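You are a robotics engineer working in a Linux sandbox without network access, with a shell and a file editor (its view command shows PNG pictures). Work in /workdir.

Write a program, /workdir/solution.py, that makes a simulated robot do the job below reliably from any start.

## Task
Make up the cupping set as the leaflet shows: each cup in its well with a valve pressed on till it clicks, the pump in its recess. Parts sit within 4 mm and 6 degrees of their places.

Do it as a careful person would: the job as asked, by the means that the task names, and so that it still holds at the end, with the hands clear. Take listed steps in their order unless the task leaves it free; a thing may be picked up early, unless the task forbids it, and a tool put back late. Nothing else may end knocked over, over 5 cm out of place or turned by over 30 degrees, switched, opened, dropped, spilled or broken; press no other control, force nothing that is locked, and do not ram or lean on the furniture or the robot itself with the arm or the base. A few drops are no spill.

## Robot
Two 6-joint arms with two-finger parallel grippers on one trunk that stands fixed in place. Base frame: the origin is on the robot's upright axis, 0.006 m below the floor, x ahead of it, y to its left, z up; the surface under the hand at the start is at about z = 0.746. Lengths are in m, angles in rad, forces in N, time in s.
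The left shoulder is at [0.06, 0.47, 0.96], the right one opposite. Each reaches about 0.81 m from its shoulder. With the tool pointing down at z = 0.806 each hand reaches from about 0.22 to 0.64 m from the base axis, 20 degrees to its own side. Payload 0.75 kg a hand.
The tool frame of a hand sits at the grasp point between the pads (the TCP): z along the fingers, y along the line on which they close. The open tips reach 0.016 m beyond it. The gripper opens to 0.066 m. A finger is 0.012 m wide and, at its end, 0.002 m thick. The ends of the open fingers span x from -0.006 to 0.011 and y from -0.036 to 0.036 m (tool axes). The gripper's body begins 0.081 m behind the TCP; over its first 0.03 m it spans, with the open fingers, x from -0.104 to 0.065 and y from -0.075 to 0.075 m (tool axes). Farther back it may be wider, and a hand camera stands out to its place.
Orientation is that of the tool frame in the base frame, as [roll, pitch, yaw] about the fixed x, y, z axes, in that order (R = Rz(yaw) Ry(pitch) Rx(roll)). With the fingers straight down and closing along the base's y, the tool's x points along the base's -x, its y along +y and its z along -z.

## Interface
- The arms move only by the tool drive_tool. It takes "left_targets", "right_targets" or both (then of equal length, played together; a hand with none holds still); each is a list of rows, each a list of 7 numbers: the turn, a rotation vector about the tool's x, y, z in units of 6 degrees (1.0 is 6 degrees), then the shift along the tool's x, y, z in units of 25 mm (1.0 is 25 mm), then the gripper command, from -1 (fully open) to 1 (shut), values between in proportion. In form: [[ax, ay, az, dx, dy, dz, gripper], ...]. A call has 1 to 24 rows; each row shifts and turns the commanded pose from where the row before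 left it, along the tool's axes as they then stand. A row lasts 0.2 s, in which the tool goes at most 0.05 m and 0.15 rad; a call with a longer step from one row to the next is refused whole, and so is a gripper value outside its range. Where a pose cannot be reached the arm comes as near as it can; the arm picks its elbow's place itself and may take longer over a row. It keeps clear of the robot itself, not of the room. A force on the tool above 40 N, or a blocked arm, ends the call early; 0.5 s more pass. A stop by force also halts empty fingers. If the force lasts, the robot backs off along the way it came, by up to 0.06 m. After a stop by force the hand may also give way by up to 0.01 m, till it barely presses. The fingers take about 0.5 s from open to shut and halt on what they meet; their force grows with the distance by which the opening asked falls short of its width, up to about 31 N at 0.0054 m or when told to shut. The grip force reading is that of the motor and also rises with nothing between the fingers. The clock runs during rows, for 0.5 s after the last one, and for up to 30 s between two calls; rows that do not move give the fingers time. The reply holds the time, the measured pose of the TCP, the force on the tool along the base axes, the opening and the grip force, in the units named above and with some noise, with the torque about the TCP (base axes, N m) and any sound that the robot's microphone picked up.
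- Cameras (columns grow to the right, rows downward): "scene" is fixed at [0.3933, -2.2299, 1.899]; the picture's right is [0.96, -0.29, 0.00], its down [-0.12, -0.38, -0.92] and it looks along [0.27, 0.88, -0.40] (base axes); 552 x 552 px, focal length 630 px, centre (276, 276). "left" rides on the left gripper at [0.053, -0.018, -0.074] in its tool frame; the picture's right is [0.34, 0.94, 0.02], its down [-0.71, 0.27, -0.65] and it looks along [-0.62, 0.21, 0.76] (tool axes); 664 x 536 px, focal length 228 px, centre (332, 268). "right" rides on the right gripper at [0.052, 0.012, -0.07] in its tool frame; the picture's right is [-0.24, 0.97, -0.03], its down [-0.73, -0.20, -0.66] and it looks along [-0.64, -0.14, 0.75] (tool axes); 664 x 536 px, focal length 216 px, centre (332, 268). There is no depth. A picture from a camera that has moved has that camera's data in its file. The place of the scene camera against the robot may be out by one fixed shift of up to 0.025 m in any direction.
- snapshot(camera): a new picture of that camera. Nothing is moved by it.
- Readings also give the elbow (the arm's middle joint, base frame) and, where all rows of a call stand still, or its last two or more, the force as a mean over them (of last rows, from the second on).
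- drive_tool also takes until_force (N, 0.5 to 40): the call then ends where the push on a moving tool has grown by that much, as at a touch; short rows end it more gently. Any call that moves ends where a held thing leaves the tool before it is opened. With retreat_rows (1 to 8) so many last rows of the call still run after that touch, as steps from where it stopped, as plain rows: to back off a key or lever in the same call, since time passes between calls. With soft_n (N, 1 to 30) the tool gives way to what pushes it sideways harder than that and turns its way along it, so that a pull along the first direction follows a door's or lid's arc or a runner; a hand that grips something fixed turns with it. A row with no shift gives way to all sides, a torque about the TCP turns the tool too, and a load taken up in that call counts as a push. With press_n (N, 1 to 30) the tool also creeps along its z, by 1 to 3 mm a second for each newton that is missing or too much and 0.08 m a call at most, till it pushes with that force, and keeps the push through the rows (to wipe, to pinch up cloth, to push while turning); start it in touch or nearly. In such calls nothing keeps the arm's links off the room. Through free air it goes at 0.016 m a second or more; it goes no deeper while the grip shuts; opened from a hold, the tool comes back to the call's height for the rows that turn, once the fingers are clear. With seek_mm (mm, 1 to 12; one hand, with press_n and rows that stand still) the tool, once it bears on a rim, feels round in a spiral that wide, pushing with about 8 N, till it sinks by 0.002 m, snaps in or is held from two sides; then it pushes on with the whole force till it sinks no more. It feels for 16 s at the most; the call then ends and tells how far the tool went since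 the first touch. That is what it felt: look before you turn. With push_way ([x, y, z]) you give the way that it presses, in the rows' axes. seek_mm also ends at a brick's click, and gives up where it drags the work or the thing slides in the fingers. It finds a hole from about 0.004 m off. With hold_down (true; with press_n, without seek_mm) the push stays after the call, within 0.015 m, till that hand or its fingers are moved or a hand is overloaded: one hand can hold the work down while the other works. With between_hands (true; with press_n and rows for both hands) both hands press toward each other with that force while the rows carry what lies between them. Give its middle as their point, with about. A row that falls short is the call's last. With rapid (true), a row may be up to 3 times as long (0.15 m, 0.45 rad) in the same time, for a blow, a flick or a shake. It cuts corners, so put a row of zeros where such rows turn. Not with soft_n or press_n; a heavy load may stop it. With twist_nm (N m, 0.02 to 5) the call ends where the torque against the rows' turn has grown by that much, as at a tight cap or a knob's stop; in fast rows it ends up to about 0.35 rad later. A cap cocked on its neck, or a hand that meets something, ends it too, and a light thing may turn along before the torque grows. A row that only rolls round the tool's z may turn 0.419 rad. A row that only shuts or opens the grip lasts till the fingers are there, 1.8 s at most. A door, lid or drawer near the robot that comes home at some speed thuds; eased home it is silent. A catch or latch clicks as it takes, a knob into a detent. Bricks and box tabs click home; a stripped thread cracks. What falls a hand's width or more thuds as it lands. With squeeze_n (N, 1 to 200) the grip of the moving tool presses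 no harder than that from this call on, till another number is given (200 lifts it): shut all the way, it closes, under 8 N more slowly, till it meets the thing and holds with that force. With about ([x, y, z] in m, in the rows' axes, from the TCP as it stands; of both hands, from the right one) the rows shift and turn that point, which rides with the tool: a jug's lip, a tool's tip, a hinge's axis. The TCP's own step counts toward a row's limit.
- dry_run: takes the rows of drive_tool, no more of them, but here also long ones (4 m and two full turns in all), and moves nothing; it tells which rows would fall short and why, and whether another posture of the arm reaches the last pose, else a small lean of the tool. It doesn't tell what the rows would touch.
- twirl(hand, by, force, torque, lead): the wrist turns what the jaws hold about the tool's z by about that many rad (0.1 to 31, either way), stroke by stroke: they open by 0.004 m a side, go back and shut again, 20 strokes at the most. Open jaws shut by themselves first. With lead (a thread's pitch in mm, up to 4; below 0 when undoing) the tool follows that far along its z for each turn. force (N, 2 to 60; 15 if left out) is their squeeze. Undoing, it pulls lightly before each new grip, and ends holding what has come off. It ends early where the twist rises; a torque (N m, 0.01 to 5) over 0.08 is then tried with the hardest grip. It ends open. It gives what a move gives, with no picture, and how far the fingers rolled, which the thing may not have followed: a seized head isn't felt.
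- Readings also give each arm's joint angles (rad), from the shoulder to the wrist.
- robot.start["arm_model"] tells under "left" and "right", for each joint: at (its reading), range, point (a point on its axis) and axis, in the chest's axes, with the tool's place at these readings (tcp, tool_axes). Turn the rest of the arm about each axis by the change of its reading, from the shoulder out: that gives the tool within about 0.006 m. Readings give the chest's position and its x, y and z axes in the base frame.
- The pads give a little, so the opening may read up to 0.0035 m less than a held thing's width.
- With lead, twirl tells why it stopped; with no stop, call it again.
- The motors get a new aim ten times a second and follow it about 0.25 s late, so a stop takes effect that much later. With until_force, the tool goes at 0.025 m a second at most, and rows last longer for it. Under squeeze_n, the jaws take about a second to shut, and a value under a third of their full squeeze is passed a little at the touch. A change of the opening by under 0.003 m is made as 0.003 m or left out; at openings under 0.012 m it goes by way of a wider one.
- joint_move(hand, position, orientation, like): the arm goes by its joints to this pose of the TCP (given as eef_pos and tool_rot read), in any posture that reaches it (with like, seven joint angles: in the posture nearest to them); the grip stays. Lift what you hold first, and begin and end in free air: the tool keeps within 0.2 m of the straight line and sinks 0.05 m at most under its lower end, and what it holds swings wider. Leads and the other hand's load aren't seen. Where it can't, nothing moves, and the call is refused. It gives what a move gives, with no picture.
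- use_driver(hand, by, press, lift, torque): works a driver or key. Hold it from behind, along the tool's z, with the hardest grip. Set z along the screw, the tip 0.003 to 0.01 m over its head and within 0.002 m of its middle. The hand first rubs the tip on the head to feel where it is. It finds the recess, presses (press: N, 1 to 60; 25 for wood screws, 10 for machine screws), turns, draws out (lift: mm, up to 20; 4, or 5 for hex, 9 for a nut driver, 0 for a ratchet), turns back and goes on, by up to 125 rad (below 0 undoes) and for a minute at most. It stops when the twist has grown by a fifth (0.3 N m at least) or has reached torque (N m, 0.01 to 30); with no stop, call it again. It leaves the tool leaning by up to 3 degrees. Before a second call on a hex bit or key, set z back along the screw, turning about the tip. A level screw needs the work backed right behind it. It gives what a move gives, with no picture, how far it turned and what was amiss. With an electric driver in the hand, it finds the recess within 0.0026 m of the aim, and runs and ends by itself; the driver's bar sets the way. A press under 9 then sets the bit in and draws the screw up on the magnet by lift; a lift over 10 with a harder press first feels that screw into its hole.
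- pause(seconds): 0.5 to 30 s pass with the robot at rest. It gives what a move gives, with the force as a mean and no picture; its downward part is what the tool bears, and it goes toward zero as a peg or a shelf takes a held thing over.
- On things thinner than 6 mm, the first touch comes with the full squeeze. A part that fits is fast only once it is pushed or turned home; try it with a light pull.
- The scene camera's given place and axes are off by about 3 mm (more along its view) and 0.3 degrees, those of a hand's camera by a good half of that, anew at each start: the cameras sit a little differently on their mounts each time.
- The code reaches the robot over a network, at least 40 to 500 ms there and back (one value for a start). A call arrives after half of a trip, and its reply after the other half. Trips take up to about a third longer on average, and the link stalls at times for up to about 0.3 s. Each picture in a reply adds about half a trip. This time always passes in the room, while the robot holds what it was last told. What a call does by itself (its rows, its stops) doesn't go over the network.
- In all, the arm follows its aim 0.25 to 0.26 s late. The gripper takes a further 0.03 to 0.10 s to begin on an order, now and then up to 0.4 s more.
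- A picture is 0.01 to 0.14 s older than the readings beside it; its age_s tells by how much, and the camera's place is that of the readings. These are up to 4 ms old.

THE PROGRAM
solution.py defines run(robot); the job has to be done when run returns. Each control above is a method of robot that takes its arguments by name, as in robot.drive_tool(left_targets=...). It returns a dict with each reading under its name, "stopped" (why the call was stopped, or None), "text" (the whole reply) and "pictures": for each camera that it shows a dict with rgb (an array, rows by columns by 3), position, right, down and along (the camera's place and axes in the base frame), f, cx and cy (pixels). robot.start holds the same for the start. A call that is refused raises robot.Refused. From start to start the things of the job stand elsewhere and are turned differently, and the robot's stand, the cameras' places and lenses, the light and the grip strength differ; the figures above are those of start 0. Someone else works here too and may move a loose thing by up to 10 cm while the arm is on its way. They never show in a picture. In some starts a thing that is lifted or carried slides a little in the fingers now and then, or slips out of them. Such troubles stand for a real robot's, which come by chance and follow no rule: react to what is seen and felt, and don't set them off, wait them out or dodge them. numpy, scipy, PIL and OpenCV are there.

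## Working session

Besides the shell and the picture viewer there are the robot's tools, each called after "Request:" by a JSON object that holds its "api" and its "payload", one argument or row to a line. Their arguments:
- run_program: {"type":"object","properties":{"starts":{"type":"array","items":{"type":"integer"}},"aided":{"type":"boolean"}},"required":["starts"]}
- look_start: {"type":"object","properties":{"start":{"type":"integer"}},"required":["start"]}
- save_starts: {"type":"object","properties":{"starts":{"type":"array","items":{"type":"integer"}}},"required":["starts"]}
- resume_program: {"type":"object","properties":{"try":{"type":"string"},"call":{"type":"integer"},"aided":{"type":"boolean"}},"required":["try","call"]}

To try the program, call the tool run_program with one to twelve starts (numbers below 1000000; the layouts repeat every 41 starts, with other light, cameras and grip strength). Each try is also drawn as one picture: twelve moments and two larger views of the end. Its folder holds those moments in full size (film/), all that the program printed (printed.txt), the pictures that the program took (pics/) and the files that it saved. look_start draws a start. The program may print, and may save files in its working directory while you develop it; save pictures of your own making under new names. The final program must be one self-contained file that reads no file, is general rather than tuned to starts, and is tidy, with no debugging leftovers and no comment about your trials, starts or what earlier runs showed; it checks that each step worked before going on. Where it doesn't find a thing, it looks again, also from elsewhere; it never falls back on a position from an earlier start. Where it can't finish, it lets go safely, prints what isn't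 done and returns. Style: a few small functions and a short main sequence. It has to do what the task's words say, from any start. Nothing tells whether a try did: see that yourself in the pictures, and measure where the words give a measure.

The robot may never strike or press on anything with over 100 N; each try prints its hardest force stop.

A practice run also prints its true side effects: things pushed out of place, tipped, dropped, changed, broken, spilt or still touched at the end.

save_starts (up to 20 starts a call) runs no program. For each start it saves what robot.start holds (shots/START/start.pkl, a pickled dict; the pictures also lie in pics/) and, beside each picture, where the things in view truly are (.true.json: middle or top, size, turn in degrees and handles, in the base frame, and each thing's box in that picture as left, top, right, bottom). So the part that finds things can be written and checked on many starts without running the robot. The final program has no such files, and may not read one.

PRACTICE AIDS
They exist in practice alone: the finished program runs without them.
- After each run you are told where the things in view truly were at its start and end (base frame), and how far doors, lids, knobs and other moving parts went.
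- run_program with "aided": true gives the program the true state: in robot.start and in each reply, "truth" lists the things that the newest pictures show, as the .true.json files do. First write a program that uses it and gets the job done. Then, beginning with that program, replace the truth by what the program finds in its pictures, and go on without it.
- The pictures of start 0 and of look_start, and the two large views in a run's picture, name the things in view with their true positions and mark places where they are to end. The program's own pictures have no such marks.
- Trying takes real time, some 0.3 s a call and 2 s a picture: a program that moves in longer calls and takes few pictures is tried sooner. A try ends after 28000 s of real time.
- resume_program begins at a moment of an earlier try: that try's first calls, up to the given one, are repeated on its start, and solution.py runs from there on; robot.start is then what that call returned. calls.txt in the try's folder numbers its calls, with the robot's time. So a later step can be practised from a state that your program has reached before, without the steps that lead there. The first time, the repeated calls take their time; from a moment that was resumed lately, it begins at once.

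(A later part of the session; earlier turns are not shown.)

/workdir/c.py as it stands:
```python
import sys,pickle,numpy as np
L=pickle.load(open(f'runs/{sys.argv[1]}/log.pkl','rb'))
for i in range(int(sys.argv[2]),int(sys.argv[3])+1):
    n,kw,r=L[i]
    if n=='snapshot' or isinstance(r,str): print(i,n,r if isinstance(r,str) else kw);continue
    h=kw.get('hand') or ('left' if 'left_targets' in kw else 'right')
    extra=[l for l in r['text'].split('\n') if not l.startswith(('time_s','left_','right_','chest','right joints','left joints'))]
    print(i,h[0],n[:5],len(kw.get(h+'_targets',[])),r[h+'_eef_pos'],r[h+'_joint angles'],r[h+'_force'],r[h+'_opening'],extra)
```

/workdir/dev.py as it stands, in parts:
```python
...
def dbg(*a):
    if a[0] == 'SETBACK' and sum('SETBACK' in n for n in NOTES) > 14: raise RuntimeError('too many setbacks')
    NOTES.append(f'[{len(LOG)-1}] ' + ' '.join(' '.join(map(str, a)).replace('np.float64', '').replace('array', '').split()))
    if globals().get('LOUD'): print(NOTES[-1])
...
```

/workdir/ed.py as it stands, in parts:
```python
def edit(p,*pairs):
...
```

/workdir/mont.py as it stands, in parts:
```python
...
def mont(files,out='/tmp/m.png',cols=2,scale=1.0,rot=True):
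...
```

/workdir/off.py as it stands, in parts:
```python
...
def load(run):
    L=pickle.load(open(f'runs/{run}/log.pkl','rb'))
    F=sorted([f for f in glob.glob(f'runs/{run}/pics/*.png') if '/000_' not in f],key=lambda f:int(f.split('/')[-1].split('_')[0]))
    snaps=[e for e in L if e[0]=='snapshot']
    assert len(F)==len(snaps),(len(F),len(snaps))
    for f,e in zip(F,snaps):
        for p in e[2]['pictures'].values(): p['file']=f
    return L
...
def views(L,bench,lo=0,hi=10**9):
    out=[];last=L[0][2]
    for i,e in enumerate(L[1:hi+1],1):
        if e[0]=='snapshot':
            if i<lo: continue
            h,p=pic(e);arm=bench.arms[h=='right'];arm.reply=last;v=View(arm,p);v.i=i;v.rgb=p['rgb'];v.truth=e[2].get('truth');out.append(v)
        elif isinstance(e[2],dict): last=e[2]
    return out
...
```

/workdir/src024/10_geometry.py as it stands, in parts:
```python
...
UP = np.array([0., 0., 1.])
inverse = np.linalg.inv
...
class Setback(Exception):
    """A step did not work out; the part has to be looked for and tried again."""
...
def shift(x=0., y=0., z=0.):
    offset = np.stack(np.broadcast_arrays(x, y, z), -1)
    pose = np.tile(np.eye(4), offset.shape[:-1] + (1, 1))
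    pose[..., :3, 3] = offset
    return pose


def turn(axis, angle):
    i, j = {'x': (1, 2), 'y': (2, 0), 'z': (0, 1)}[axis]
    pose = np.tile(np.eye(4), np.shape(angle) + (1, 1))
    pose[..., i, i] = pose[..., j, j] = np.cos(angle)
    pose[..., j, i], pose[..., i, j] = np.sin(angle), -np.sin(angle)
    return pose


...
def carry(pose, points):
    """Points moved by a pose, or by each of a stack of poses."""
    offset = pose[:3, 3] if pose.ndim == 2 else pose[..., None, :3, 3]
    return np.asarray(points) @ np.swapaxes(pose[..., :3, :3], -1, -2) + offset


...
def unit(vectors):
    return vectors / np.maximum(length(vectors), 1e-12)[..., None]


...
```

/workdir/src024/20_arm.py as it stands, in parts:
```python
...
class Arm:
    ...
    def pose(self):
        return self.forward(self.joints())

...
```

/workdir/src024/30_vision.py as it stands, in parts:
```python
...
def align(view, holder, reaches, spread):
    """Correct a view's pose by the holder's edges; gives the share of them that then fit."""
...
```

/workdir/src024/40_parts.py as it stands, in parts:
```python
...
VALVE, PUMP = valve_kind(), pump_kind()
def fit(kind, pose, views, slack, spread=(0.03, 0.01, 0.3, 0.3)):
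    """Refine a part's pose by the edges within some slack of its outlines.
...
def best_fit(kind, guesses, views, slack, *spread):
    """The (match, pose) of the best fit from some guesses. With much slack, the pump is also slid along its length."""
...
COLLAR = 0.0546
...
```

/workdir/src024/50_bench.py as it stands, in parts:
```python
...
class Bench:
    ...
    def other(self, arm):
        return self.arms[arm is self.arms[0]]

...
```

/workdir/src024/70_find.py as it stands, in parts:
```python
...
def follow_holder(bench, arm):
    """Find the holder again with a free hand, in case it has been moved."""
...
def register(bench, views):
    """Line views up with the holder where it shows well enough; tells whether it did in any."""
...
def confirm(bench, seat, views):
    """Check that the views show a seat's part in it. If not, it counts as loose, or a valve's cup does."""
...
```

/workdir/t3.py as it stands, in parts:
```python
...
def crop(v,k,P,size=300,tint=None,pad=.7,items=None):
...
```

```bash
cd /workdir && cat src/50_bench.py src/60_plan.py; cat t48.py; cat build.py
```

```text
# ---------------------------------------------------------------- the bench

BOARD = 0.009
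LEAFLET = np.array([[-0.32, 0.17, -0.1], [0.4, 0.55, 0.25]])    # the room it stands in somewhere, in the holder's frame
GAZE = 0.25    # the angle from the fingers' direction at which a hand's camera sees best


def read_map(layer, points):
    return ndimage.map_coordinates(layer, np.moveaxis(points[..., :2] - MAP[0, 0, :2], -1, 0) / CELL, order=1)


def depth_in(region):
    """For each cell of a map, how far it lies inside a region."""
    return cv2.distanceTransform(np.uint8(region), cv2.DIST_L2, cv2.DIST_MASK_PRECISE).clip(0, 1000) * CELL


class Bench:
    """The two arms and what they have seen of the table and the things on it."""

    def __init__(self, robot):
        self.sounds = []
        self.arms = [Arm(robot, side, self.sounds) for side in ('left', 'right')]
        self.holder, self.parts = None, [Part(kind) for kind in CUPS + [VALVE] * 5 + [PUMP]]
        self.seen, self.bare = np.zeros((2,) + MAP.shape[:2])
        # Maps of the distance to a board or the table's edge, to that edge alone, and to the leaflet.
        self.room, self.inland, self.to_leaflet = np.zeros((3,) + MAP.shape[:2])
        self.green = {}

    def other(self, arm):
        return self.arms[arm is self.arms[0]]

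    def nearest(self, point):
        return min(self.arms, key=lambda arm: length(arm.base[:3, 3] - point))

    def reach(self, point):
        return length(self.nearest(point).base[:3, 3] - point)

    def table(self):
        return self.holder[2, 3] - HOLDER[2]

    def learn_green(self, views):
        """Note the hue that the table has, beside the holder, in one camera's views; then chart them."""
        border, outward = BORDER
        beside = carry(self.holder, (border + 0.035 * outward)[abs(outward[:, 1]) > 0.5])
        hues = [view.hue(view.project(beside))[view.shows(view.project(beside))] for view in views]
        self.green[views[0].arm] = np.median(np.vstack(hues), 0)
        for view in views:
            self.chart(view)

    def chart(self, view):
        """Note where a view shows the table top.

        What covers it counts as a board if it is larger than a valve, and as the leaflet if it may be that.
        """
        points = MAP + (self.table() + BOARD) * UP
        pixels = view.project(points)
        steepness = unit(view.pose[:3, 3] - points)[..., 2]
        weight = view.shows(pixels) * (steepness > 0.55) * (steepness / length(view.pose[:3, 3] - points)) ** 4
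        self.seen += weight
        self.bare += weight * (length(view.hue(pixels) - self.green[view.arm]) < 0.055)
        steps = np.arange(-13, 14) * CELL
        tile = (abs(grid(steps, steps) @ self.holder[:2, :2]).max(1) < 0.018).reshape(27, 27).astype(np.uint8)
        covered = cv2.morphologyEx(np.uint8(self.bare <= 0.3 * self.seen), cv2.MORPH_CLOSE, np.ones((3, 3)))
        free = cv2.morphologyEx(covered, cv2.MORPH_OPEN, tile) == 0
        self.room, self.inland = depth_in(free), depth_in(ndimage.binary_fill_holes(free))
        suspect = ~free & (box_gap(carry(inverse(self.holder), points), *LEAFLET) < 0.02)
        self.to_leaflet = depth_in(depth_in(suspect) < 0.05) - 0.05

    def part_in(self, seat):
        return next((part for part in self.parts if part.seat is seat), None)

    def settle(self):
        """Give the seated parts the poses of their seats; a valve has none while its cup is astray."""
        for part in self.parts:
            if part.seat:
                part.pose = self.holder @ part.seat.pose if self.part_in(part.seat.under or part.seat) else None

    def part_gaps(self, points, ignore=None):
        """How far each point is from the nearest part or the leaflet."""
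        leaflet = np.maximum(box_gap(carry(inverse(self.holder), points), *LEAFLET), read_map(self.to_leaflet, points))
        parts = [part for part in self.parts if part.pose is not None and part is not ignore]
        return np.min([leaflet] + [part.gaps(points) for part in parts], 0)

    def gaps(self, points, ignore=None):
        """How far each point is from the robot's trunk, the table and whatever is on it."""
        local, height = carry(inverse(self.holder), points), points[..., 2] - self.table()
        to_holder = box_gap(local, -HOLDER, HOLDER * [1, 1, 0])
        near = to_holder < 0.005
        to_holder[near] = np.maximum(to_holder[near], np.minimum(inside_hollows(local[near]), local[near][:, 2] + DEPTH))
        to_board = np.maximum(read_map(self.room, points) - CELL, height - BOARD)
        return np.min([trunk_gaps(points), height, to_board, to_holder, self.part_gaps(points, ignore)], 0)

    def clearance(self, arm, q):
        """For each row of joint angles, the gap left between the hand with its load and everything else."""
        points, other = arm.body(q), self.other(arm)
        to_other, _ = KDTree(other.body(other.joints())).query(points, distance_upper_bound=0.06)
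        return np.minimum(self.gaps(points), to_other - 0.03).min(-1)

    def route(self, arm, goal, margin):
        """The postures along a short, clear way to joint angles. A load is kept low, so that it cannot fall far."""
        def blocked(a, b):
            steps = np.linspace(stops[a], stops[b], int(abs(stops[a] - stops[b]).max() / 0.04) + 2)
            from_ends = length(arm.forward(steps)[:, None, :3, 3] - tips[0, :2, 0])
            needed = (room[:2] - 0.002 + 0.2 * np.maximum(0, from_ends - 0.03)).min(1)
            return (self.clearance(arm, steps) < np.minimum(margin, needed)).any()

        stops = np.vstack([arm.joints(), goal, arm.detours(arm.joints(), goal)])
        room = self.clearance(arm, stops)
        stops = stops[(room > margin / 2) | (np.arange(len(stops)) < 2)]
        tips = arm.forward(np.linspace(stops[:, None], stops, 4))[..., :3, 3]
        ways = length(np.diff(tips, axis=0)).sum(0) + 0.05 * abs(stops[:, None] - stops).max(-1) + 0.02
        costs = ways * (np.mean((tips[..., 2] - self.table()) ** 3, 0) if arm.part else 1)
        while True:
            _, onward = dijkstra(costs, indices=1, return_predecessors=True)
            way = [0]
            while way[-1] not in (1, -9999):
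                way.append(onward[way[-1]])
            if way[-1] != 1:
                return []
            barred = next((leg for leg in zip(way, way[1:]) if blocked(*leg)), None)
            if not barred:
                return list(stops[way[1:]])
            costs[barred] = costs[barred[::-1]] = np.inf

    def travel(self, arm, goal):
        route = self.route(arm, goal, 0.025) or self.route(arm, goal, 0.008)
        dbg('route', arm.side, bool(arm.part), [round((arm.forward(q)[2, 3] - self.table()) * 1000) for q in [arm.joints()] + route])
        if not route:
            raise Setback(f'no free way for the {arm.side} arm')
        stride = 0.018 if arm.part else 0.035
        for q in route:
            try:
                arm.move(q, stride)
            except Stall:    # as may happen where the wrist passes through straight
                arm.jump(arm.reading())
                arm.move(q, stride)

    def park(self, arm):
        if abs(arm.joints() - PARKED).max() > 0.15:
            self.travel(arm, PARKED)

    def view(self, arm, target, distance, around=0., height=1., roll=0.):
        """Look at a point from as nearly as the arm can: this far around from its own side, this high (rad)."""
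        toward = target - arm.base[:3, 3]
        options = grid(np.linspace(-1.5, 1.5, 13), np.linspace(0.3, 1.5, 7), np.linspace(-2.1, 2.1, 7),
                       [1, 1.25, 1.6, 2.1, 3])
        poses = (shift(*target) @ turn('z', np.arctan2(toward[1], toward[0]) + options[:, 0])
                 @ turn('y', np.pi / 2 + options[:, 1]) @ turn('z', options[:, 2]) @ shift(z=-distance * options[:, 3])
                 @ turn('y', GAZE) @ shift(*-arm.mount[:3, 3]))
        q, cost = arm.postures(poses)
        cost = 0.2 * cost + (options - [around, height, roll, 0.7]) ** 2 @ [0.6, 1, 0.1, 0.4]
        order = np.argsort(cost)[:np.isfinite(cost).sum()]
        for at in range(0, len(order), 20):
            batch = q[order[at:at + 20]]
            clear = batch[self.clearance(arm, batch) > 0.022]
            if len(clear):
                self.travel(arm, clear[0])
                view = arm.look()
                if arm in self.green:
                    self.chart(view)
                return view
        raise Setback(f'the {arm.side} arm finds no place to look from')


# ---------------------------------------------------------------- planning

PLAY = 0.008    # how much wider than a part the fingers open
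Plan = collections.namedtuple('Plan', 'cost part arm width pick place seat')


def squared(arm, kind, pose):
    """A part's pose; a round part is spun so that its y axis is level and, if it stands, across the arm's reach."""
    z = pose[:3, 2]
    y = unit(np.cross(z, (pose - arm.base)[:3, 3] * [1, 1, 0] if abs(z[2]) > 0.7 else -UP))
    return pose if kind is PUMP else frame(pose[:3, 3], np.c_[np.cross(y, z), y, z])


def let_go_pose(bench, seat):
    """Where a part is let go; the pump a little high, as the fingers do not fit into its recess."""
    return shift(z=0.005 * (seat is PUMP_SEAT)) @ bench.holder @ seat.pose


def tool_costs(bench, arm, part, tools, width, rough=False):
    """How awkward and cramped each of some tool poses is around a part.

    A rough cost heeds only the table and the trunk. After failures with the part, tighter poses will do.
    """
    costs, downward = np.full(tools.shape[:-2], np.inf), (tools[..., 2, 2] < -0.25) & (abs(tools[..., 2, 1]) < 0.6)
    costs[downward] = arm.postures(tools[downward])[1] + 3 * tools[downward][:, 2, 1] ** 2
    costs[costs > 4] = np.inf
    hand = hand_points(width + PLAY)
    hand = hand[ConvexHull(hand).vertices] if rough else hand
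    points = carry(tools[np.isfinite(costs)], hand)
    gaps = np.minimum(points[..., 2] - bench.table(), trunk_gaps(points)) if rough else bench.gaps(points, part)
    ease = ((gaps + 0.0007 * min(part.failures, 5)) / (0.003 + 0.12 * (FINGERTIP[2] - hand[:, 2]))).min(-1)
    costs[np.isfinite(costs)] += np.where(ease > 0.1, 2 * np.maximum(0, 1 - ease) ** 2, np.inf)
    return costs


def grip_costs(bench, part, pose, rough=False):
    """For each arm, the cost of each grip on a part at a pose, and the tool's best pose for it."""
    kind, table = part.kind, {}
    onto_table = shift(z=max(0, bench.table() + 0.001 - carry(pose, kind.skin)[:, 2].min()))
    for arm in bench.arms:
        tools = squared(arm, kind, pose) @ kind.spins @ kind.grips[:, None]
        costs = np.zeros(tools.shape[:2])
        for width in np.unique(kind.widths):
            alike = kind.widths == width
            costs[alike] = tool_costs(bench, arm, part, onto_table @ tools[alike], width, rough)
        best = range(len(costs)), costs.argmin(1)
        table[arm] = costs[best] + kind.drawbacks / 2, tools[best]
    return table


def best_leg(part, starts, stops, seat=None):
    """The cheapest way for one grip to take a part from one pose to another, given the grip costs at both.

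    After a failure with the part, other grips get their turn.
    """
    legs = []
    for arm in starts:
        way = length((starts[arm][1] - stops[arm][1])[:, :3, 3])
        extra = part.kind.seating_drawbacks if seat else 0.5 + 0.5 * part.moves ** 2 + (part.kind.drawbacks > 1) * 2 * way
        costs = starts[arm][0] + stops[arm][0] + extra
        grip = (costs + 0.4 * part.failures * chance.random(len(costs))).argmin()
        legs.append(Plan(costs[grip], part, arm, part.kind.widths[grip], starts[arm][1][grip], stops[arm][1][grip], seat))
    return min(legs, key=first)


def spare_poses(bench, part):
    """Poses in which a part can be put down on the bare table, within easy reach of both arms or of one."""
    kind, spots = part.kind, MAP[::17, ::17][bench.room[::17, ::17] > 0.04] + (bench.table() + 0.001) * UP
    spots = spots[bench.part_gaps(spots + 0.02 * UP, part) > 0.05]
    reaches = np.array([length(spots - arm.base[:3, 3]) for arm in bench.arms])
    for_both, for_one = reaches.max(0), abs(reaches - 0.5) + 0.5 * length(spots - bench.holder[:3, 3])
    spots = spots[np.union1d(np.argsort(for_both)[:16], np.argsort(for_one)[:, :4])]
    poses = np.array([pose for spot in spots for pose in resting_poses(kind, spot, 12)]).reshape(-1, 4, 4)
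    skins = carry(poses, kind.skin) + 0.004 * UP
    return poses[(bench.gaps(skins, part).min(1) > 0.002) & (bench.part_gaps(skins, part).min(1) > 0.03)]


def plan_move(bench, parts, seat, direct=True):
    """The best move of one of some parts: straight to a seat, or to a spot from where another grip gets it there."""
    def by_way_of(pose, rough):
        stops = grip_costs(bench, part, pose, rough)
        leg = best_leg(part, picks[part], stops)
        risk = 15 * max(0, 0.09 - read_map(bench.inland, pose[None, :3, 3])[0])
        return leg._replace(cost=leg.cost + risk + min(best_leg(part, stops, ends, seat).cost, 9))

    def lowest(table):
        return min(costs.min() for costs, _ in table.values())

    picks = {part: grip_costs(bench, part, part.pose) for part in parts}
    ends = grip_costs(bench, parts[0], let_go_pose(bench, seat))
    plans = [best_leg(part, picks[part], ends, seat) for part in parts]
    plans = [plan if direct else plan._replace(cost=np.inf) for plan in plans]
    for part in sorted(parts, key=lambda part: lowest(picks[part])):
        if min(plans, key=first).cost > lowest(picks[part]) + lowest(ends) + 1.2:
            poses = sorted(spare_poses(bench, part), key=lambda pose: by_way_of(pose, True).cost)
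            plans += [by_way_of(pose, False) for pose in poses[:4] + poses[4:40:6]]
    return min(plans, key=first)


import pickle,numpy as np
np.set_printoptions(precision=2,suppress=True,linewidth=200)
A,B=[pickle.load(open(f'/tmp/r{i}.pkl','rb')) for i in(0,1)]
for n in A:
    rows=A[n]+B[n];a=np.array([r[2:] for r in rows],float);is87=np.array([r[0].endswith('87') and r[1]>340 for r in rows]);e=np.hypot(a[:,1],a[:,2])
    for name,s in(('reg',a[:,0]>0),('unreg',(a[:,0]==0)&~is87),('87',is87)): print(n,name,s.sum(),'lateral',np.percentile(e[s],[50,80,95,100]),'mean',a[s,1:4].mean(0),'zsd',a[s,3].std().round(2),'match',a[s,4:].mean(0))
import sys,glob,re
def source(dev=True,extra=None):
    s=''.join(open(f).read() for f in sorted(glob.glob('/workdir/src/[0-9]*.py')))
    if dev: return s+(open(extra).read() if extra else '')+open('/workdir/dev.py').read()
    return re.sub(r'(?m)^ *(dbg|keep)\(.*\n','',s).rstrip()+'\n'
if __name__=='__main__':
    open('/workdir/solution.py','w').write(source(sys.argv[1]=='dev',*sys.argv[2:]))
```

```bash
cd /workdir && cat t47.py; cat s.sh n.sh; cat dev.py; python3 t48.py; cat ed.py
```

```text
from t33 import *
import sys,re
def held(P,V):
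    k=VALVE;u=best_fit(k,[P],V,.004,(.003,.003,1e-4,1e-4));return u
R={}
for f in sorted(glob.glob('states/kept_02[34]*.pkl'))[int(sys.argv[1])::2]:
    r=f[12:-4];L=pickle.load(open(f'runs/{r}/log.pkl','rb'));K=pickle.load(open(f,'rb'));N=open(f'runs/{r}/notes.txt').read()
    for (i,tag,name,C,W),(j,tag2,_,P,_) in zip(K,K[1:]):
        if tag!='cup' or tag2!='held': continue
        k=KINDS[name];T=[t for e in L[i-1:i+1] for t in e[2].get('truth') or []]
        tc=[t for t in T if name.split()[0] in t['name']];tv=[t for t in T if t['name']=='red valve' and length(t['centre']-P[:3,3])<.025]
        if not tc or not tv: continue
        true=np.array(tv[0]['centre'])-tc[0]['centre'];V=list(map(kview,W));poses=[v.pose for v in V]
        reg=[max(map(float,re.findall(rf'\[{i}\] register {v.side} ([0-9.]+)',N)))>.45 for v in V]
        def out(n,C,Q): R.setdefault(n,[]).append((r,i,reg[0],*(carry(Q[1],.0114*UP)-carry(C,.059*UP)-true+.027*UP)*1000,Q[0],*[match(k,C,[v]) for v in V]))
        out('A',C,held(P,V))
        for n,lateral,which in (('C',0,(0,1)),('D',1,(0,1)),('E',1,(0,)),('F',0,(0,))):
            for v,p in zip(V,poses): v.pose=p
            C1=C if n in 'CD' else fit(k,C,[v for v,g in zip(V,reg) if g],.002,(.004,.002,.02,1e-4))
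            for w in which:
                v=V[w];seen=fit(k,C1,[v],.004,(.004,.004,1e-4,1e-4));d=(C1-seen)[:3,3];ray=unit(carry(C1,COLLAR*UP)-v.pose[:3,3]);v.pose=shift(*d-lateral*(d@ray)*ray)@v.pose
            out(n,C1,held(V[0].pose@inverse(poses[0])@P,V))
pickle.dump(R,open(f'/tmp/r{sys.argv[1]}.pkl','wb'))
for r in "$@"; do echo "== $r"; grep -E "PLAN|CAUGHT|SETBACK|pressed" runs/$r/notes.txt | sed -E 's/tilts (\[[^]]*\]).*/\1/; s/PLAN the //; s/valve on the/V/; s/ cup//; s/pressed ([0-9]+) \[.* ([0-9.]+) ?\]/p\1 \2N/; s/ final//; s/ 0\.0[0-9]+ \[/ [/' | tr '\n' ';' | cut -c1-2500; echo; done
# n.sh run lo hi [exclude]
awk -F'[][]' -v a=$2 -v b=$3 '$2>=a && $2<=b' runs/$1/notes.txt | grep -Ev "${4:-register}" | cut -c1-150

# ================= DEV
import pickle, time, traceback, sys
np.set_printoptions(precision=1, suppress=True, linewidth=220)
LOG = []
TRUTH = {}
class Recorder:
    def __init__(self, robot):
        self._robot = robot; self.Refused = robot.Refused
        self.start = {k: v for k, v in robot.start.items() if k != 'truth'}
        LOG.append(('start', {}, robot.start))
    def __getattr__(self, name):
        def call(**kw):
            try:
                r = getattr(self._robot, name)(**kw)
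            except self.Refused as e:
                LOG.append((name, kw, 'refused ' + str(e))); raise
            LOG.append((name, kw, dict(r, pictures={k: dict(p, rgb=None) for k, p in (r.get('pictures') or {}).items()})))
            return {k: v for k, v in r.items() if k != 'truth'}
        return call
NOTES = []
def dbg(*a):
    if a[0] == 'SETBACK' and sum('SETBACK' in n for n in NOTES) > 14: raise RuntimeError('too many setbacks')
    NOTES.append(f'[{len(LOG)-1}] ' + ' '.join(' '.join(map(str, a)).replace('np.float64', '').replace('array', '').split()))
    if globals().get('LOUD'): print(NOTES[-1])
KEPT = []
def keep(tag, kind, pose, views):
    T = [t for e in LOG[-2:] if isinstance(e[2], dict) for t in e[2].get('truth') or [] if kind.name.split()[0] in t['name'].split()[:2] and 'board' not in t['name']]
    if T and NOTES:
        c = carry(pose, kind.height / 2 * UP); t = min(T, key=lambda t: length(c - t['centre']))
        NOTES[-1] += f" | true {((c - t['centre']) * 1000).round().astype(int).tolist()} T{t['tilt']}"
    if globals().get('KEEP'): KEPT.append((len(LOG) - 1, tag, kind, pose, [(v, v.pose) for v in views]))
def sounds(arm):
    return {k: v for k, v in arm.reply.items() if v and not k.startswith(('left_', 'right_', 'chest', 'time', 'text', 'pictures'))}
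_run = run
def run(robot):
    t = time.process_time()
    try:
        _run(Recorder(robot))
    except Exception:
        print(traceback.format_exc()[-(60 if 'too many' in traceback.format_exc()[-40:] else 1500):])
    finally:
        print('cpu', round(time.process_time() - t), 'calls', len(LOG))
        if not getattr(robot, '__dict__', {}).get('replay'):
            out = []
            for name, kw, r in LOG:
                if isinstance(r, dict) and r.get('pictures'):
                    r = dict(r, pictures={k: dict(p, rgb=None) for k, p in r['pictures'].items()})
                out.append((name, kw, r))
            open('notes.txt', 'w').write('\n'.join(NOTES) + '\n')
            pickle.dump(out, open('log.pkl', 'wb'))
def restore(bench, S):
    bench.holder, bench.seen, bench.bare = S['holder'], S['seen'], S['bare']
    bench.green = dict(zip(bench.arms, S['green']))
    for arm, d, held in zip(bench.arms, S['arms'], S['held']):
        vars(arm).update(d); arm.part = None if held is None else bench.parts[held]
    for part, d, seat in zip(bench.parts, S['parts'], S['seats']):
        vars(part).update(d); part.seat = None if seat is None else SEATS[seat]
A reg 142 lateral [0.73 1.17 1.49 2.05] mean [ 0.02 -0.03 -0.75] zsd 0.93 match [0.88 0.66 0.74]
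A unreg 1 lateral [0.33 0.33 0.33 0.33] mean [ 0.3   0.14 -0.79] zsd 0.0 match [0.92 0.78 0.69]
A 87 11 lateral [4.07 4.5  4.77 4.88] mean [-2.83  2.72 -0.97] zsd 0.61 match [0.71 0.41 0.67]
C reg 142 lateral [0.84 1.27 1.75 5.49] mean [ 0.06 -0.08 -1.01] zsd 1.26 match [0.86 0.67 0.75]
C unreg 1 lateral [0.48 0.48 0.48 0.48] mean [ 0.41  0.25 -0.82] zsd 0.0 match [0.92 0.77 0.7 ]
C 87 11 lateral [1.46 1.66 3.38 5.07] mean [-1.45  0.11 -1.67] zsd 0.4 match [0.71 0.64 0.68]
D reg 142 lateral [0.78 1.16 1.63 2.04] mean [ 0.01 -0.06 -0.92] zsd 1.17 match [0.87 0.66 0.75]
D unreg 1 lateral [0.48 0.48 0.48 0.48] mean [ 0.42  0.23 -0.84] zsd 0.0 match [0.93 0.78 0.7 ]
D 87 11 lateral [1.37 1.62 3.51 5.11] mean [-1.48  0.1  -1.78] zsd 0.51 match [0.71 0.64 0.68]
E reg 142 lateral [0.77 1.21 1.67 2.02] mean [-0.02 -0.08 -0.95] zsd 1.22 match [0.87 0.66 0.74]
E unreg 1 lateral [0.43 0.43 0.43 0.43] mean [ 0.39  0.18 -0.81] zsd 0.0 match [0.93 0.79 0.7 ]
E 87 11 lateral [1.59 2.92 5.09 5.73] mean [-1.71  0.8  -1.52] zsd 0.43 match [0.74 0.57 0.7 ]
F reg 142 lateral [0.8  1.21 1.72 5.4 ] mean [ 0.03 -0.09 -1.01] zsd 1.26 match [0.86 0.67 0.74]
F unreg 1 lateral [0.42 0.42 0.42 0.42] mean [ 0.37  0.2  -0.79] zsd 0.0 match [0.92 0.79 0.7 ]
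F 87 11 lateral [1.59 2.98 4.91 5.75] mean [-1.67  0.76 -1.53] zsd 0.45 match [0.74 0.57 0.7 ]
def edit(p,*pairs):
    import glob
    p=glob.glob(f'/workdir/src/{p}_*.py')[0] if isinstance(p,int) else p
    s=open(p).read()
    for a,b in pairs:
        if isinstance(a,tuple): i=s.index(a[0]);j=s.index(a[1],i) if a[1] else len(s);s=s[:i]+b+s[j:]
        else:
            assert a in s,(p,a);s=s.replace(a,b)
    open(p,'w').write(s)
```

```bash
cd /workdir && cat > e_.py <<'EOF'
from ed import edit
edit(70,(('def register(bench, views):','def sits_in'),'''def register(bench, view):
    """Line a view up with the holder, and tell whether that shows well enough for it."""
    rough, view.lowest = view.pose, bench.holder[2, 3]
    for reaches in ((6, 4, 3, 2), (18, 12, 8, 5, 3, 2)):
        share = align(view, bench.holder, reaches, (0.001, 0.002))
        dbg('register', view.arm.side, round(share, 2), (view.pose @ inverse(rough) @ bench.holder - bench.holder)[:3, 3] * 1000)
        if share > 0.45:
            return True
        view.pose = rough
    return False


def line_up(bench, views, free_arm):
    """Line views up with the holder and tell for each whether that worked. If it did for none, find the holder anew."""
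    lined_up = [register(bench, view) for view in views]
    if not any(lined_up):
        follow_holder(bench, free_arm)
        raise Setback('the holder is not where it was')
    return lined_up


def centre_on(cup, view):
    """Shift a view across its line of sight until it shows a cup where that is."""
    off = (cup.pose - fit(cup.kind, cup.pose, [view], 0.004, (0.004, 0.004, 1e-4, 1e-4)))[:3, 3]
    sight = unit(carry(cup.pose, COLLAR * UP) - view.pose[:3, 3])
    view.pose = shift(*off - (off @ sight) * sight) @ view.pose


'''))
edit(80,('''    if not register(bench, views):
        follow_holder(bench, bench.other(arm))
        raise Setback('the holder is not where it was')
    correction = views[0].pose @ inverse(rough)
''','''    lined_up = line_up(bench, views, bench.other(arm))
'''),
('''        goal = shift(*carry(cup.pose, COLLAR * UP))
    measure_hold''','''        if not lined_up[0]:
            for view in views:
                centre_on(cup, view)
        goal = shift(*carry(cup.pose, COLLAR * UP))
    correction = views[0].pose @ inverse(rough)
    measure_hold'''),
('''    register(bench, views)
    confirm(bench, seat, views)''','''    for view in views:
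        register(bench, view)
    confirm(bench, seat, views)'''),
('''    if not register(bench, views):
        follow_holder(bench, bench.arms[1])
        raise Setback('the holder is not where it was')
''','''    line_up(bench, views, bench.arms[1])
'''))
EOF
python3 e_.py && grep -n "register\|line_up" src/*.py | grep -v dbg; bash s.sh 024_start146; grep -n "PLAN the pump" runs/024_start146/notes.txt
```

```text
src/70_find.py:124:def register(bench, view):
src/70_find.py:136:def line_up(bench, views, free_arm):
src/70_find.py:138:    lined_up = [register(bench, view) for view in views]
src/80_job.py:68:    lined_up = line_up(bench, views, bench.other(arm))
src/80_job.py:150:        register(bench, view)
src/80_job.py:284:    line_up(bench, views, bench.arms[1])
== 024_start146
[82] SETBACK the slim is not where it was expected;[124] slim 2.62 left relay [-35, -35];[146] slim 0.32 left [14, 14];[181] small 0.29 left [-7, -7];[212] medium 0.24 left [-14, -14];[250] large 0.3 left [-21, -21];[286] broad 0.08 left [0, 0];[317] V slim 0.43 right [-20, 70];[349] p6 18.7N True;[362] V small 1.1 right [-20, 70];[392] p5 15.8N True;[405] V medium 1.31 right relay [1, 1];[426] V medium 0.56 right [-20, 70];[457] p5 17.6N True;[471] V large 3.27 right relay [-20, 0];[489] V large 0.75 right [-20, 70];[510] CAUGHT;[526] p8 20.8N True;[539] V broad 4.73 right relay [27, -18];[558] SETBACK the valve is not where it was expected;[578] V broad 1.28 left [-20, 70];[613] p7 22.3N True;[626] pump 1.19 right [-12, -6];[649] CAUGHT;[662] SETBACK the pump is not in place;[674] pump 0.24 left [6, 1];

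440:[626] PLAN the pump 1.19 right final 0.03 tilts [-12, -6] [ 519.1 -352.3 771.1] [337.1 63. 777.3]
477:[674] PLAN the pump 0.24 left final 0.03 tilts [6, 1] [335.7 64.5 778. ] [336.8 64.3 777.8]
```

```bash
cd /workdir && bash n.sh 024_start146 626 720 "register|route"; python3 c.py 024_start146 640 662
```

```text
[626] refine pump 0.94 0.92 [-1.2 -2.7 -1.4] [0.11, 0.99, 0.01] | true [4, -1, 0] T9
[626] CONFIRM the pump [650.4 1.6]
[626] PLAN the pump 1.19 right final 0.03 tilts [-12, -6] [ 519.1 -352.3 771.1] [337.1 63. 777.3]
[628] refine pump 0.91 0.87 [ 0.2 -0.1 -0.7] [0.11, 0.99, 0.01] | true [4, -1, 0] T9
[634] at pick [ 0.4 -0.3 -0.1] [-1.7 -1.4 -1.2]
[635] shut 0.029 0.03 23.9
[642] held [(0.89), (0.7)] 0.81 0.84 [-0.7 -0.8 0.9] [-0.2 -0. -0.9] | true [5, 5, 2] T1
[646] held [(0.94), (0.59)] 0.79 0.82 [ 0.3 -0.1 -0.1] [-0. 0. -0.7] | true [4, 5, 1] T1
[648] above [-0.2 0.3 10.9] [1.07, 1.09, 0.69, 0.07, 1.29, 2.38]
[649] sinks 5.8 1.8
[649] lowered False [-0. 0.9 5.8] [0.1 0. 1.8]
[649] CAUGHT
[652] held [(0.91), (0.62)] 0.64 0.78 [ 0.3 -1.2 -3. ] [-0. 0. 1.8] TURNED | true [5, 4, 1] T2
[655] above [-0.1 -0.8 9. ] [1.06, 1.06, 0.75, 0.1, 1.24, 2.37]
[656] sinks 3.3 2.2
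[657] sinks 2.0 2.2
[657] lowered True [-1.1 -0.8 2. ] [-2.5 -3.9 2.2]
[662] refine pump 0.72 0.75 [-0.9 0.8 5.7] [0.24, -0.97, -0.06] | true [6, 6, -4] T5
[662] CONFIRM the pump [1.5 6.1]
[662] SETBACK the pump is not in place
[674] refine pump 0.76 0.76 [ 0.3 -2. -10.1] [0.23, -0.97, 0.09] | true [6, 4, 1] T5
[674] CONFIRM the pump [ 1.3 13. ]
[674] PLAN the pump 0.24 left final 0.03 tilts [6, 1] [335.7 64.5 778. ] [336.8 64.3 777.8]
[676] refine pump 0.79 0.85 [ 0.1 -0. 0.4] [0.23, -0.97, 0.09] | true [6, 4, 1] T5
[679] at pick [ 0.3 -0.9 -1.4] [ 0.8 -1.4 2.1]
[680] shut 0.029 0.03 23.2
[686] held [(0.93), (0.92)] 0.92 0.93 [0.3 0. 1.7] [ 0.1 0. -0.6] | true [6, 3, 1] T0
[689] held [(0.94), (0.9)] 0.92 0.92 [-0.2 -0.2 -0.1] [ 0.3 0.1 -0.5] | true [5, 3, 1] T0
[692] above [-0.4 0.1 9.5] [-0.97, 0.7, 1.46, -0.01, 0.97, 0.37]
[693] sinks 2.2 -0.1
[694] sinks 1.9 -0.5
[694] lowered True [0.6 0. 1.9] [-3. 3.8 -0.5]
[699] refine pump 0.87 0.73 [-1. -1.3 2.1] [0.24, -0.97, -0.02] | true [5, 4, 2] T0
[699] CONFIRM the pump [1.7 2.1]
[705] refine valve 0.93 0.52 [-0.8 0.8 0.5] [-0.03, -0.01, 1.0] | true [5, 3, 3] T0
[705] CONFIRM the valve on the broad cup [1.2 0.1]
[705] refine valve 0.95 0.97 [-1.2 1.1 -0.2] [-0.03, -0.0, 1.0] | true [6, 3, 2] T0
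[705] CONFIRM the valve on the large cup [2. 0.1]
[705] refine valve 0.98 0.98 [ 0.8 -1.1 -0.3] [-0.04, -0.0, 1.0] | true [6, 3, 2] T0
[705] CONFIRM the valve on the medium cup [1.2 0.4]
[705] refine valve 0.99 0.98 [-0.6 -0.4 -0.5] [-0.05, -0.0, 1.0] | true [7, 3, 2] T0
[705] CONFIRM the valve on the small cup [1.3 0.6]
[705] refine valve 0.99 0.98 [-0.3 -0.3 -0.5] [-0.04, -0.0, 1.0] | true [7, 3, 2] T0
[705] CONFIRM the valve on the slim cup [0.8 0.5]
[705] refine pump 0.84 0.76 [-0.6 -0.6 -1.1] [0.24, -0.97, -0.0] | true [6, 4, 1] T0
[705] CONFIRM the pump [1.1 1.3]
640 snapshot {'camera': 'left'}
641 snapshot {'camera': 'right'}
642 snapshot {'camera': 'left'}
643 r drive 5 [0.3357, 0.0645, 0.7885] [1.094, 1.093, 0.0, 0.672, 0.003, 1.311, 2.388] [-2.2, -3.5, 0.0] 0.029 []
644 r drive 5 [0.3329, 0.06, 0.7815] [1.094, 1.086, 0.0, 0.707, 0.003, 1.295, 2.388] [4.0, 8.3, -0.6] 0.029 []
645 snapshot {'camera': 'right'}
646 snapshot {'camera': 'left'}
647 r drive 5 [0.3325, 0.0593, 0.7811] [1.094, 1.093, 0.0, 0.696, 0.003, 1.311, 2.388] [-4.0, -8.1, 0.8] 0.029 []
648 r drive 5 [0.3331, 0.0614, 0.7837] [1.096, 1.093, 0.0, 0.688, -0.002, 1.311, 2.391] [1.2, 4.1, -1.9] 0.029 []
649 r drive 8 [0.3329, 0.0619, 0.7781] [1.098, 1.093, 0.0, 0.707, -0.002, 1.283, 2.393] [0.1, 0.0, 1.8] 0.029 []
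650 r drive 5 [0.3324, 0.061, 0.7805] [1.098, 1.087, 0.0, 0.709, 0.0, 1.292, 2.393] [3.4, 6.4, -2.6] 0.029 []
651 snapshot {'camera': 'right'}
652 snapshot {'camera': 'left'}
653 r drive 5 [0.3315, 0.0615, 0.7791] [1.091, 1.072, 0.0, 0.745, 0.023, 1.255, 2.372] [4.1, 7.5, -2.5] 0.029 []
654 r drive 5 [0.3321, 0.0613, 0.779] [1.089, 1.072, 0.0, 0.745, 0.024, 1.255, 2.372] [1.9, 4.9, -3.0] 0.029 []
655 r drive 5 [0.3319, 0.0615, 0.7812] [1.089, 1.068, 0.0, 0.745, 0.028, 1.257, 2.377] [3.3, 6.8, -2.1] 0.029 []
656 r drive 7 [0.3312, 0.0615, 0.7757] [1.091, 1.079, 0.0, 0.742, 0.028, 1.253, 2.377] [-2.7, -4.5, 2.2] 0.029 []
657 r drive 5 [0.331, 0.0615, 0.7742] [1.091, 1.079, 0.0, 0.749, 0.028, 1.244, 2.374] [-2.5, -3.9, 2.2] 0.029 []
658 r drive 3 [0.3313, 0.0614, 0.7732] [1.091, 1.08, 0.0, 0.745, 0.028, 1.246, 2.37] [-2.7, -7.5, 2.7] 0.0398 []
659 r drive 8 [0.3313, 0.0606, 0.8236] [1.091, 1.011, 0.0, 0.714, 0.021, 1.347, 2.382] [-1.4, -0.6, -2.3] 0.04 []
660 r drive 3 [0.3315, 0.062, 0.8268] [1.091, 1.005, 0.0, 0.716, 0.023, 1.344, 2.382] [3.6, 7.3, -1.0] 0.066 []
661 snapshot {'camera': 'right'}
662 snapshot {'camera': 'left'}
```

```bash
cd /workdir && cat t33.py; ls states | grep kept | tr '\n' ' '
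```

```text
from t3 import *
KINDS={k.name:k for k in CUPS+[VALVE,PUMP]}
def kview(d):
    v=View.__new__(View);vars(v).update(d);v.rgb=np.array(Image.open(d['file']).convert('RGB'));v.image=cv2.GaussianBlur(np.asarray(v.rgb,np.float32),(0,0),.7)
    v.open=np.unpackbits(d['open'])[:v.rgb[...,0].size].reshape(v.rgb.shape[:2]).astype(np.float32);return v
def kept(test):
    for f in sorted(glob.glob('states/kept_*.pkl')):
        for i,tag,name,P,W in pickle.load(open(f,'rb')):
            if test(tag,name,W): yield f[12:-4],i,KINDS[name],P,[kview(d) for d in W]
if __name__=='__main__':
    R=[]
    for r,i,k,P,V in kept(lambda tag,name,W:tag=='refine' and 'cup' in name and len(W)==2 and W[0]['side']==W[1]['side']):
        s=match(k,P,V)
        if .45<s<.72: print(r,i,k.name,round(s,2));R+=[crop(v,k,P,200,t) for v in V for t in (None,'clear')]
    mont(R,cols=8)
kept_019_start105.pkl kept_019_start22.pkl kept_019_start31.pkl kept_019_start35.pkl kept_019_start4.pkl kept_019_start8.pkl kept_019_start9.pkl kept_020_start25.pkl kept_020_start28.pkl kept_020_start33.pkl kept_020_start6.pkl kept_020_start7.pkl kept_023_start11.pkl kept_023_start14.pkl kept_023_start15.pkl kept_023_start18.pkl kept_023_start19.pkl kept_023_start26.pkl kept_023_start30.pkl kept_023_start32.pkl kept_024_start87.pkl 
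```

```bash
cd /workdir && cat t32.py rp.py | head -80; nproc
```

```text
import sys,pickle
import off,numpy as np
# saves the close looks of a try: (call, kind, pose, [(rgb,pose,open,focal,centre,side)])
run_,stop=sys.argv[1],int(sys.argv[2])
G={'KEEP':True};exec(open(f'runs/{run_}/solution.py').read(),G)
G['print']=lambda *a:None
init=G['View'].__init__
def ini(s,arm,p): init(s,arm,p);s.file=p['file']
G['View'].__init__=ini
try: G['run'](off.Replay(off.load(run_),stop))
except off.End as e: pass
out=[]
for i,tag,k,P,W in G['KEPT']:
    out.append((i,tag,k.name,P,[dict(file=v.file,pose=p,open=np.packbits(v.open>0),focal=v.focal,centre=v.centre,side=v.arm.side,lowest=v.lowest) for v,p in W]))
pickle.dump(out,open(f'states/kept_{run_}.pkl','wb'))
import sys,off
from t3 import *
def replay(run_,stop=None,loud=False):
    off.KEEP=True;off.LOUD=loud;off.LOG.clear();off.KEPT.clear();off.NOTES.clear();L=load(run_)
    init=View.__init__
    def ini(s,arm,p): init(s,arm,p);s.rgb=p['rgb']
    View.__init__=ini
    try: off.run(Replay(L,stop))
    except End as e: print('end',e)
    View.__init__=init
    return L
def show(lo,hi,tags=None,size=330,cols=5,pad=.9):
    ims=[]
    for i,tag,k,P,W in off.KEPT:
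        if lo<=i<=hi and (not tags or tag in tags):
            for v,pose in W:
                v.pose=pose;im=crop(v,k,P,size,pad=pad*(1.6 if k is VALVE else .8));cv2.putText(im,f'{i} {tag} {v.arm.side}',(3,14),0,.5,(255,0,0),1);ims.append(im)
    mont(ims,cols=cols)
if __name__=='__main__':
    lo,hi=int(sys.argv[2]),int(sys.argv[3]);replay(sys.argv[1],hi)
    print('\n'.join(n for n in off.NOTES if lo<=int(n[1:n.index(']')])<=hi and len(sys.argv)>5))
    show(lo,hi,sys.argv[4].split(',') if len(sys.argv)>4 and sys.argv[4]!='-' else None)
2
```

```bash
cd /workdir && (timeout 560 python3 t32.py 024_start146 706 > /tmp/a.txt 2>&1 & timeout 560 python3 t32.py 024_start62 900 > /tmp/b.txt 2>&1; wait); tail -3 /tmp/a.txt /tmp/b.txt; ls states | grep 024; python3 c.py 024_start62 625 636; bash n.sh 024_start62 615 640 "register|route"
```

```text
kept_024_start146.pkl
kept_024_start62.pkl
kept_024_start87.pkl
625 l drive 7 [0.3998, 0.3589, 0.7856] [0.305, 0.37, 0.0, 2.091, 0.031, 0.656, -0.623] [-0.4, -0.5, 0.0] 0.029 []
626 snapshot {'camera': 'left'}
627 snapshot {'camera': 'right'}
628 l drive 5 [0.3996, 0.3592, 0.7824] [0.305, 0.377, 0.0, 2.094, 0.031, 0.646, -0.623] [0.4, 1.3, 1.2] 0.029 []
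629 l drive 5 [0.3977, 0.3582, 0.7817] [0.309, 0.377, 0.0, 2.098, 0.031, 0.646, -0.625] [0.9, -0.1, 0.7] 0.029 []
630 l drive 7 [0.4008, 0.3567, 0.7744] [0.311, 0.403, 0.0, 2.087, 0.031, 0.625, -0.625] [-3.4, 3.4, 2.1] 0.029 []
631 l drive 5 [0.4001, 0.3566, 0.7731] [0.312, 0.403, 0.0, 2.096, 0.03, 0.613, -0.621] [0.0, 0.5, 15.1] 0.029 []
632 l drive 3 [0.4013, 0.3577, 0.7731] [0.309, 0.403, 0.0, 2.096, 0.026, 0.609, -0.621] [4.5, 1.6, 4.8] 0.0391 []
633 l drive 8 [0.4021, 0.3535, 0.8253] [0.316, 0.269, 0.0, 2.072, 0.033, 0.757, -0.621] [-0.3, -0.2, -3.1] 0.04 []
634 l drive 3 [0.4021, 0.3533, 0.8254] [0.316, 0.267, 0.0, 2.072, 0.035, 0.757, -0.623] [-0.1, 0.7, -2.8] 0.066 []
635 snapshot {'camera': 'left'}
636 snapshot {'camera': 'right'}
[616] at pick [-0.9 0.1 -2. ] [ 1.5 -0.4 -2. ]
[617] shut 0.029 0.03 22.5
[624] held [(0.82), (0.87)] 0.85 0.86 [ 0.3 -1.9 2.1] [ 0.2 0.2 -1. ] | true [-4, -2, 0] T2
[627] held [(0.85), (0.87)] 0.86 0.84 [ 0.3 -0. -0.3] [ 0.2 0.1 -0.8] | true [-4, -2, -1] T1
[629] above [-0.5 0.9 9.7] [-0.32, 0.38, 2.1, -0.02, 0.65, 0.65]
[630] sinks 2.1 2.1
[631] sinks 0.4 15.1
[631] lowered True [ 2. -0.8 0.4] [ 0. 0.5 15.1]
[636] refine pump 0.89 0.79 [ 0.3 1.2 -2.4] [0.57, -0.82, 0.02] | true [-2, 1, -1] T0
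[636] CONFIRM the pump [1.2 2.4]tail: option used in invalid context -- 3
```

```bash
cd /workdir && cat > t49.py <<'EOF'
from t33 import *
import re
# confirm-views of the pump: does trying poses with one end on the rim change the verdict?
ims=[]
for f in sorted(glob.glob('states/kept_02[34]*.pkl')):
    r=f[12:-4];K=pickle.load(open(f,'rb'))
    for i,tag,name,P,W in K:
        if name!='pump' or tag!='refine' or len(W)!=2 or W[0]['side']==W[1]['side']: continue
        V=list(map(kview,W));c=carry(P,PUMP.middle*UP);h=np.arctan2(P[1,2],P[0,2])
        S=shift(c[0],c[1],V[0].lowest+.002)@turn('z',h)@turn('y',np.pi/2)@shift(z=-PUMP.middle)
        out=[]
        for dz,t in ((0,0),(.007,.085),(.007,-.085),(.013,0)):
            G=shift(z=dz)@S@shift(z=PUMP.middle)@turn('y',t)@shift(z=-PUMP.middle)
            s,Q=best_fit(PUMP,[G],V,.003);out.append(f'{s:.2f} dz{(carry(Q,PUMP.middle*UP)-carry(S,PUMP.middle*UP))[2]*1000:.1f} t{Q[2,2]:.2f}')
        print(r,i,' | '.join(out))
        if r.endswith('146') and i<680: ims+=[crop(v,PUMP,P,400) for v in V]
mont(ims,cols=2)
EOF
python3 t49.py
```

```text
023_start11 584 0.84 dz0.6 t-0.01 | 0.84 dz0.8 t-0.01 | 0.71 dz2.8 t0.12 | 0.84 dz0.6 t-0.01
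023_start11 590 0.79 dz-1.2 t0.00 | 0.79 dz-1.0 t-0.00 | 0.66 dz3.6 t0.10 | 0.72 dz-0.2 t0.00
023_start14 617 0.63 dz1.3 t-0.05 | 0.60 dz1.4 t-0.05 | 0.81 dz4.8 t0.08 | 0.81 dz4.8 t0.08
023_start14 652 0.84 dz5.1 t0.07 | 0.78 dz5.4 t0.05 | 0.82 dz4.8 t0.07 | 0.83 dz4.9 t0.07
023_start14 687 0.81 dz4.7 t0.07 | 0.81 dz4.8 t0.07 | 0.81 dz4.7 t0.07 | 0.81 dz4.8 t0.07
023_start14 724 0.83 dz4.8 t0.08 | 0.64 dz1.5 t-0.05 | 0.82 dz4.6 t0.08 | 0.82 dz4.8 t0.08
023_start14 760 0.85 dz-0.9 t-0.00 | 0.85 dz-0.8 t-0.01 | 0.65 dz3.7 t0.09 | 0.79 dz-0.5 t0.04
023_start14 767 0.84 dz-1.1 t-0.00 | 0.84 dz-1.1 t-0.00 | 0.80 dz-0.6 t0.03 | 0.84 dz-0.8 t-0.00
023_start15 652 0.84 dz0.5 t-0.02 | 0.82 dz0.8 t-0.03 | 0.70 dz3.7 t0.12 | 0.71 dz3.7 t0.10
023_start15 659 0.84 dz-1.4 t0.00 | 0.84 dz-1.3 t0.00 | 0.69 dz1.6 t0.04 | 0.73 dz1.2 t0.03
023_start18 510 0.84 dz-0.5 t0.00 | 0.84 dz-0.5 t0.00 | 0.83 dz-0.6 t0.00 | 0.28 dz11.3 t-0.08
023_start18 517 0.80 dz-0.9 t-0.02 | 0.80 dz-0.8 t-0.02 | 0.67 dz4.0 t0.08 | 0.71 dz2.7 t0.05
023_start19 566 0.67 dz0.5 t0.02 | 0.67 dz0.3 t0.01 | 0.68 dz0.1 t0.01 | 0.66 dz0.2 t0.01
023_start19 573 0.84 dz2.0 t-0.03 | 0.84 dz2.8 t-0.04 | 0.78 dz3.2 t0.09 | 0.80 dz4.2 t-0.02
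023_start19 584 0.87 dz0.7 t-0.01 | 0.81 dz2.7 t-0.04 | 0.77 dz2.6 t0.09 | 0.81 dz3.7 t-0.02
023_start26 576 0.71 dz0.2 t-0.00 | 0.70 dz0.2 t-0.01 | 0.68 dz1.9 t0.03 | 0.68 dz1.8 t0.03
023_start26 583 0.79 dz0.1 t-0.03 | 0.79 dz0.2 t-0.03 | 0.73 dz7.2 t0.14 | 0.69 dz3.8 t0.09
023_start30 650 0.81 dz-0.1 t0.00 | 0.81 dz-0.0 t0.00 | 0.81 dz0.0 t0.00 | 0.71 dz2.6 t0.04
023_start30 656 0.85 dz-0.8 t-0.00 | 0.58 dz7.9 t-0.09 | 0.59 dz4.1 t0.11 | 0.51 dz9.8 t0.04
023_start32 692 0.75 dz-0.1 t-0.01 | 0.76 dz-0.1 t-0.01 | 0.52 dz4.4 t0.06 | 0.53 dz2.4 t0.06
023_start32 698 0.75 dz-0.9 t0.00 | 0.75 dz-0.9 t0.00 | 0.65 dz3.7 t0.07 | 0.47 dz14.1 t0.04
024_start146 662 0.72 dz-0.0 t-0.07 | 0.73 dz0.2 t-0.06 | 0.81 dz5.2 t0.08 | 0.81 dz5.2 t0.08
024_start146 699 0.87 dz0.2 t-0.02 | 0.87 dz0.3 t-0.02 | 0.64 dz2.5 t0.11 | 0.86 dz0.5 t-0.02
024_start146 705 0.84 dz-1.2 t-0.00 | 0.84 dz-1.2 t-0.00 | 0.80 dz-1.4 t0.02 | 0.59 dz4.8 t0.10
024_start62 636 0.89 dz-1.1 t0.02 | 0.89 dz-0.8 t0.01 | 0.66 dz4.6 t0.10 | 0.48 dz11.0 t0.01
024_start62 644 0.83 dz-1.1 t-0.00 | 0.73 dz2.0 t-0.04 | 0.55 dz4.8 t0.12 | 0.41 dz13.3 t-0.02
```

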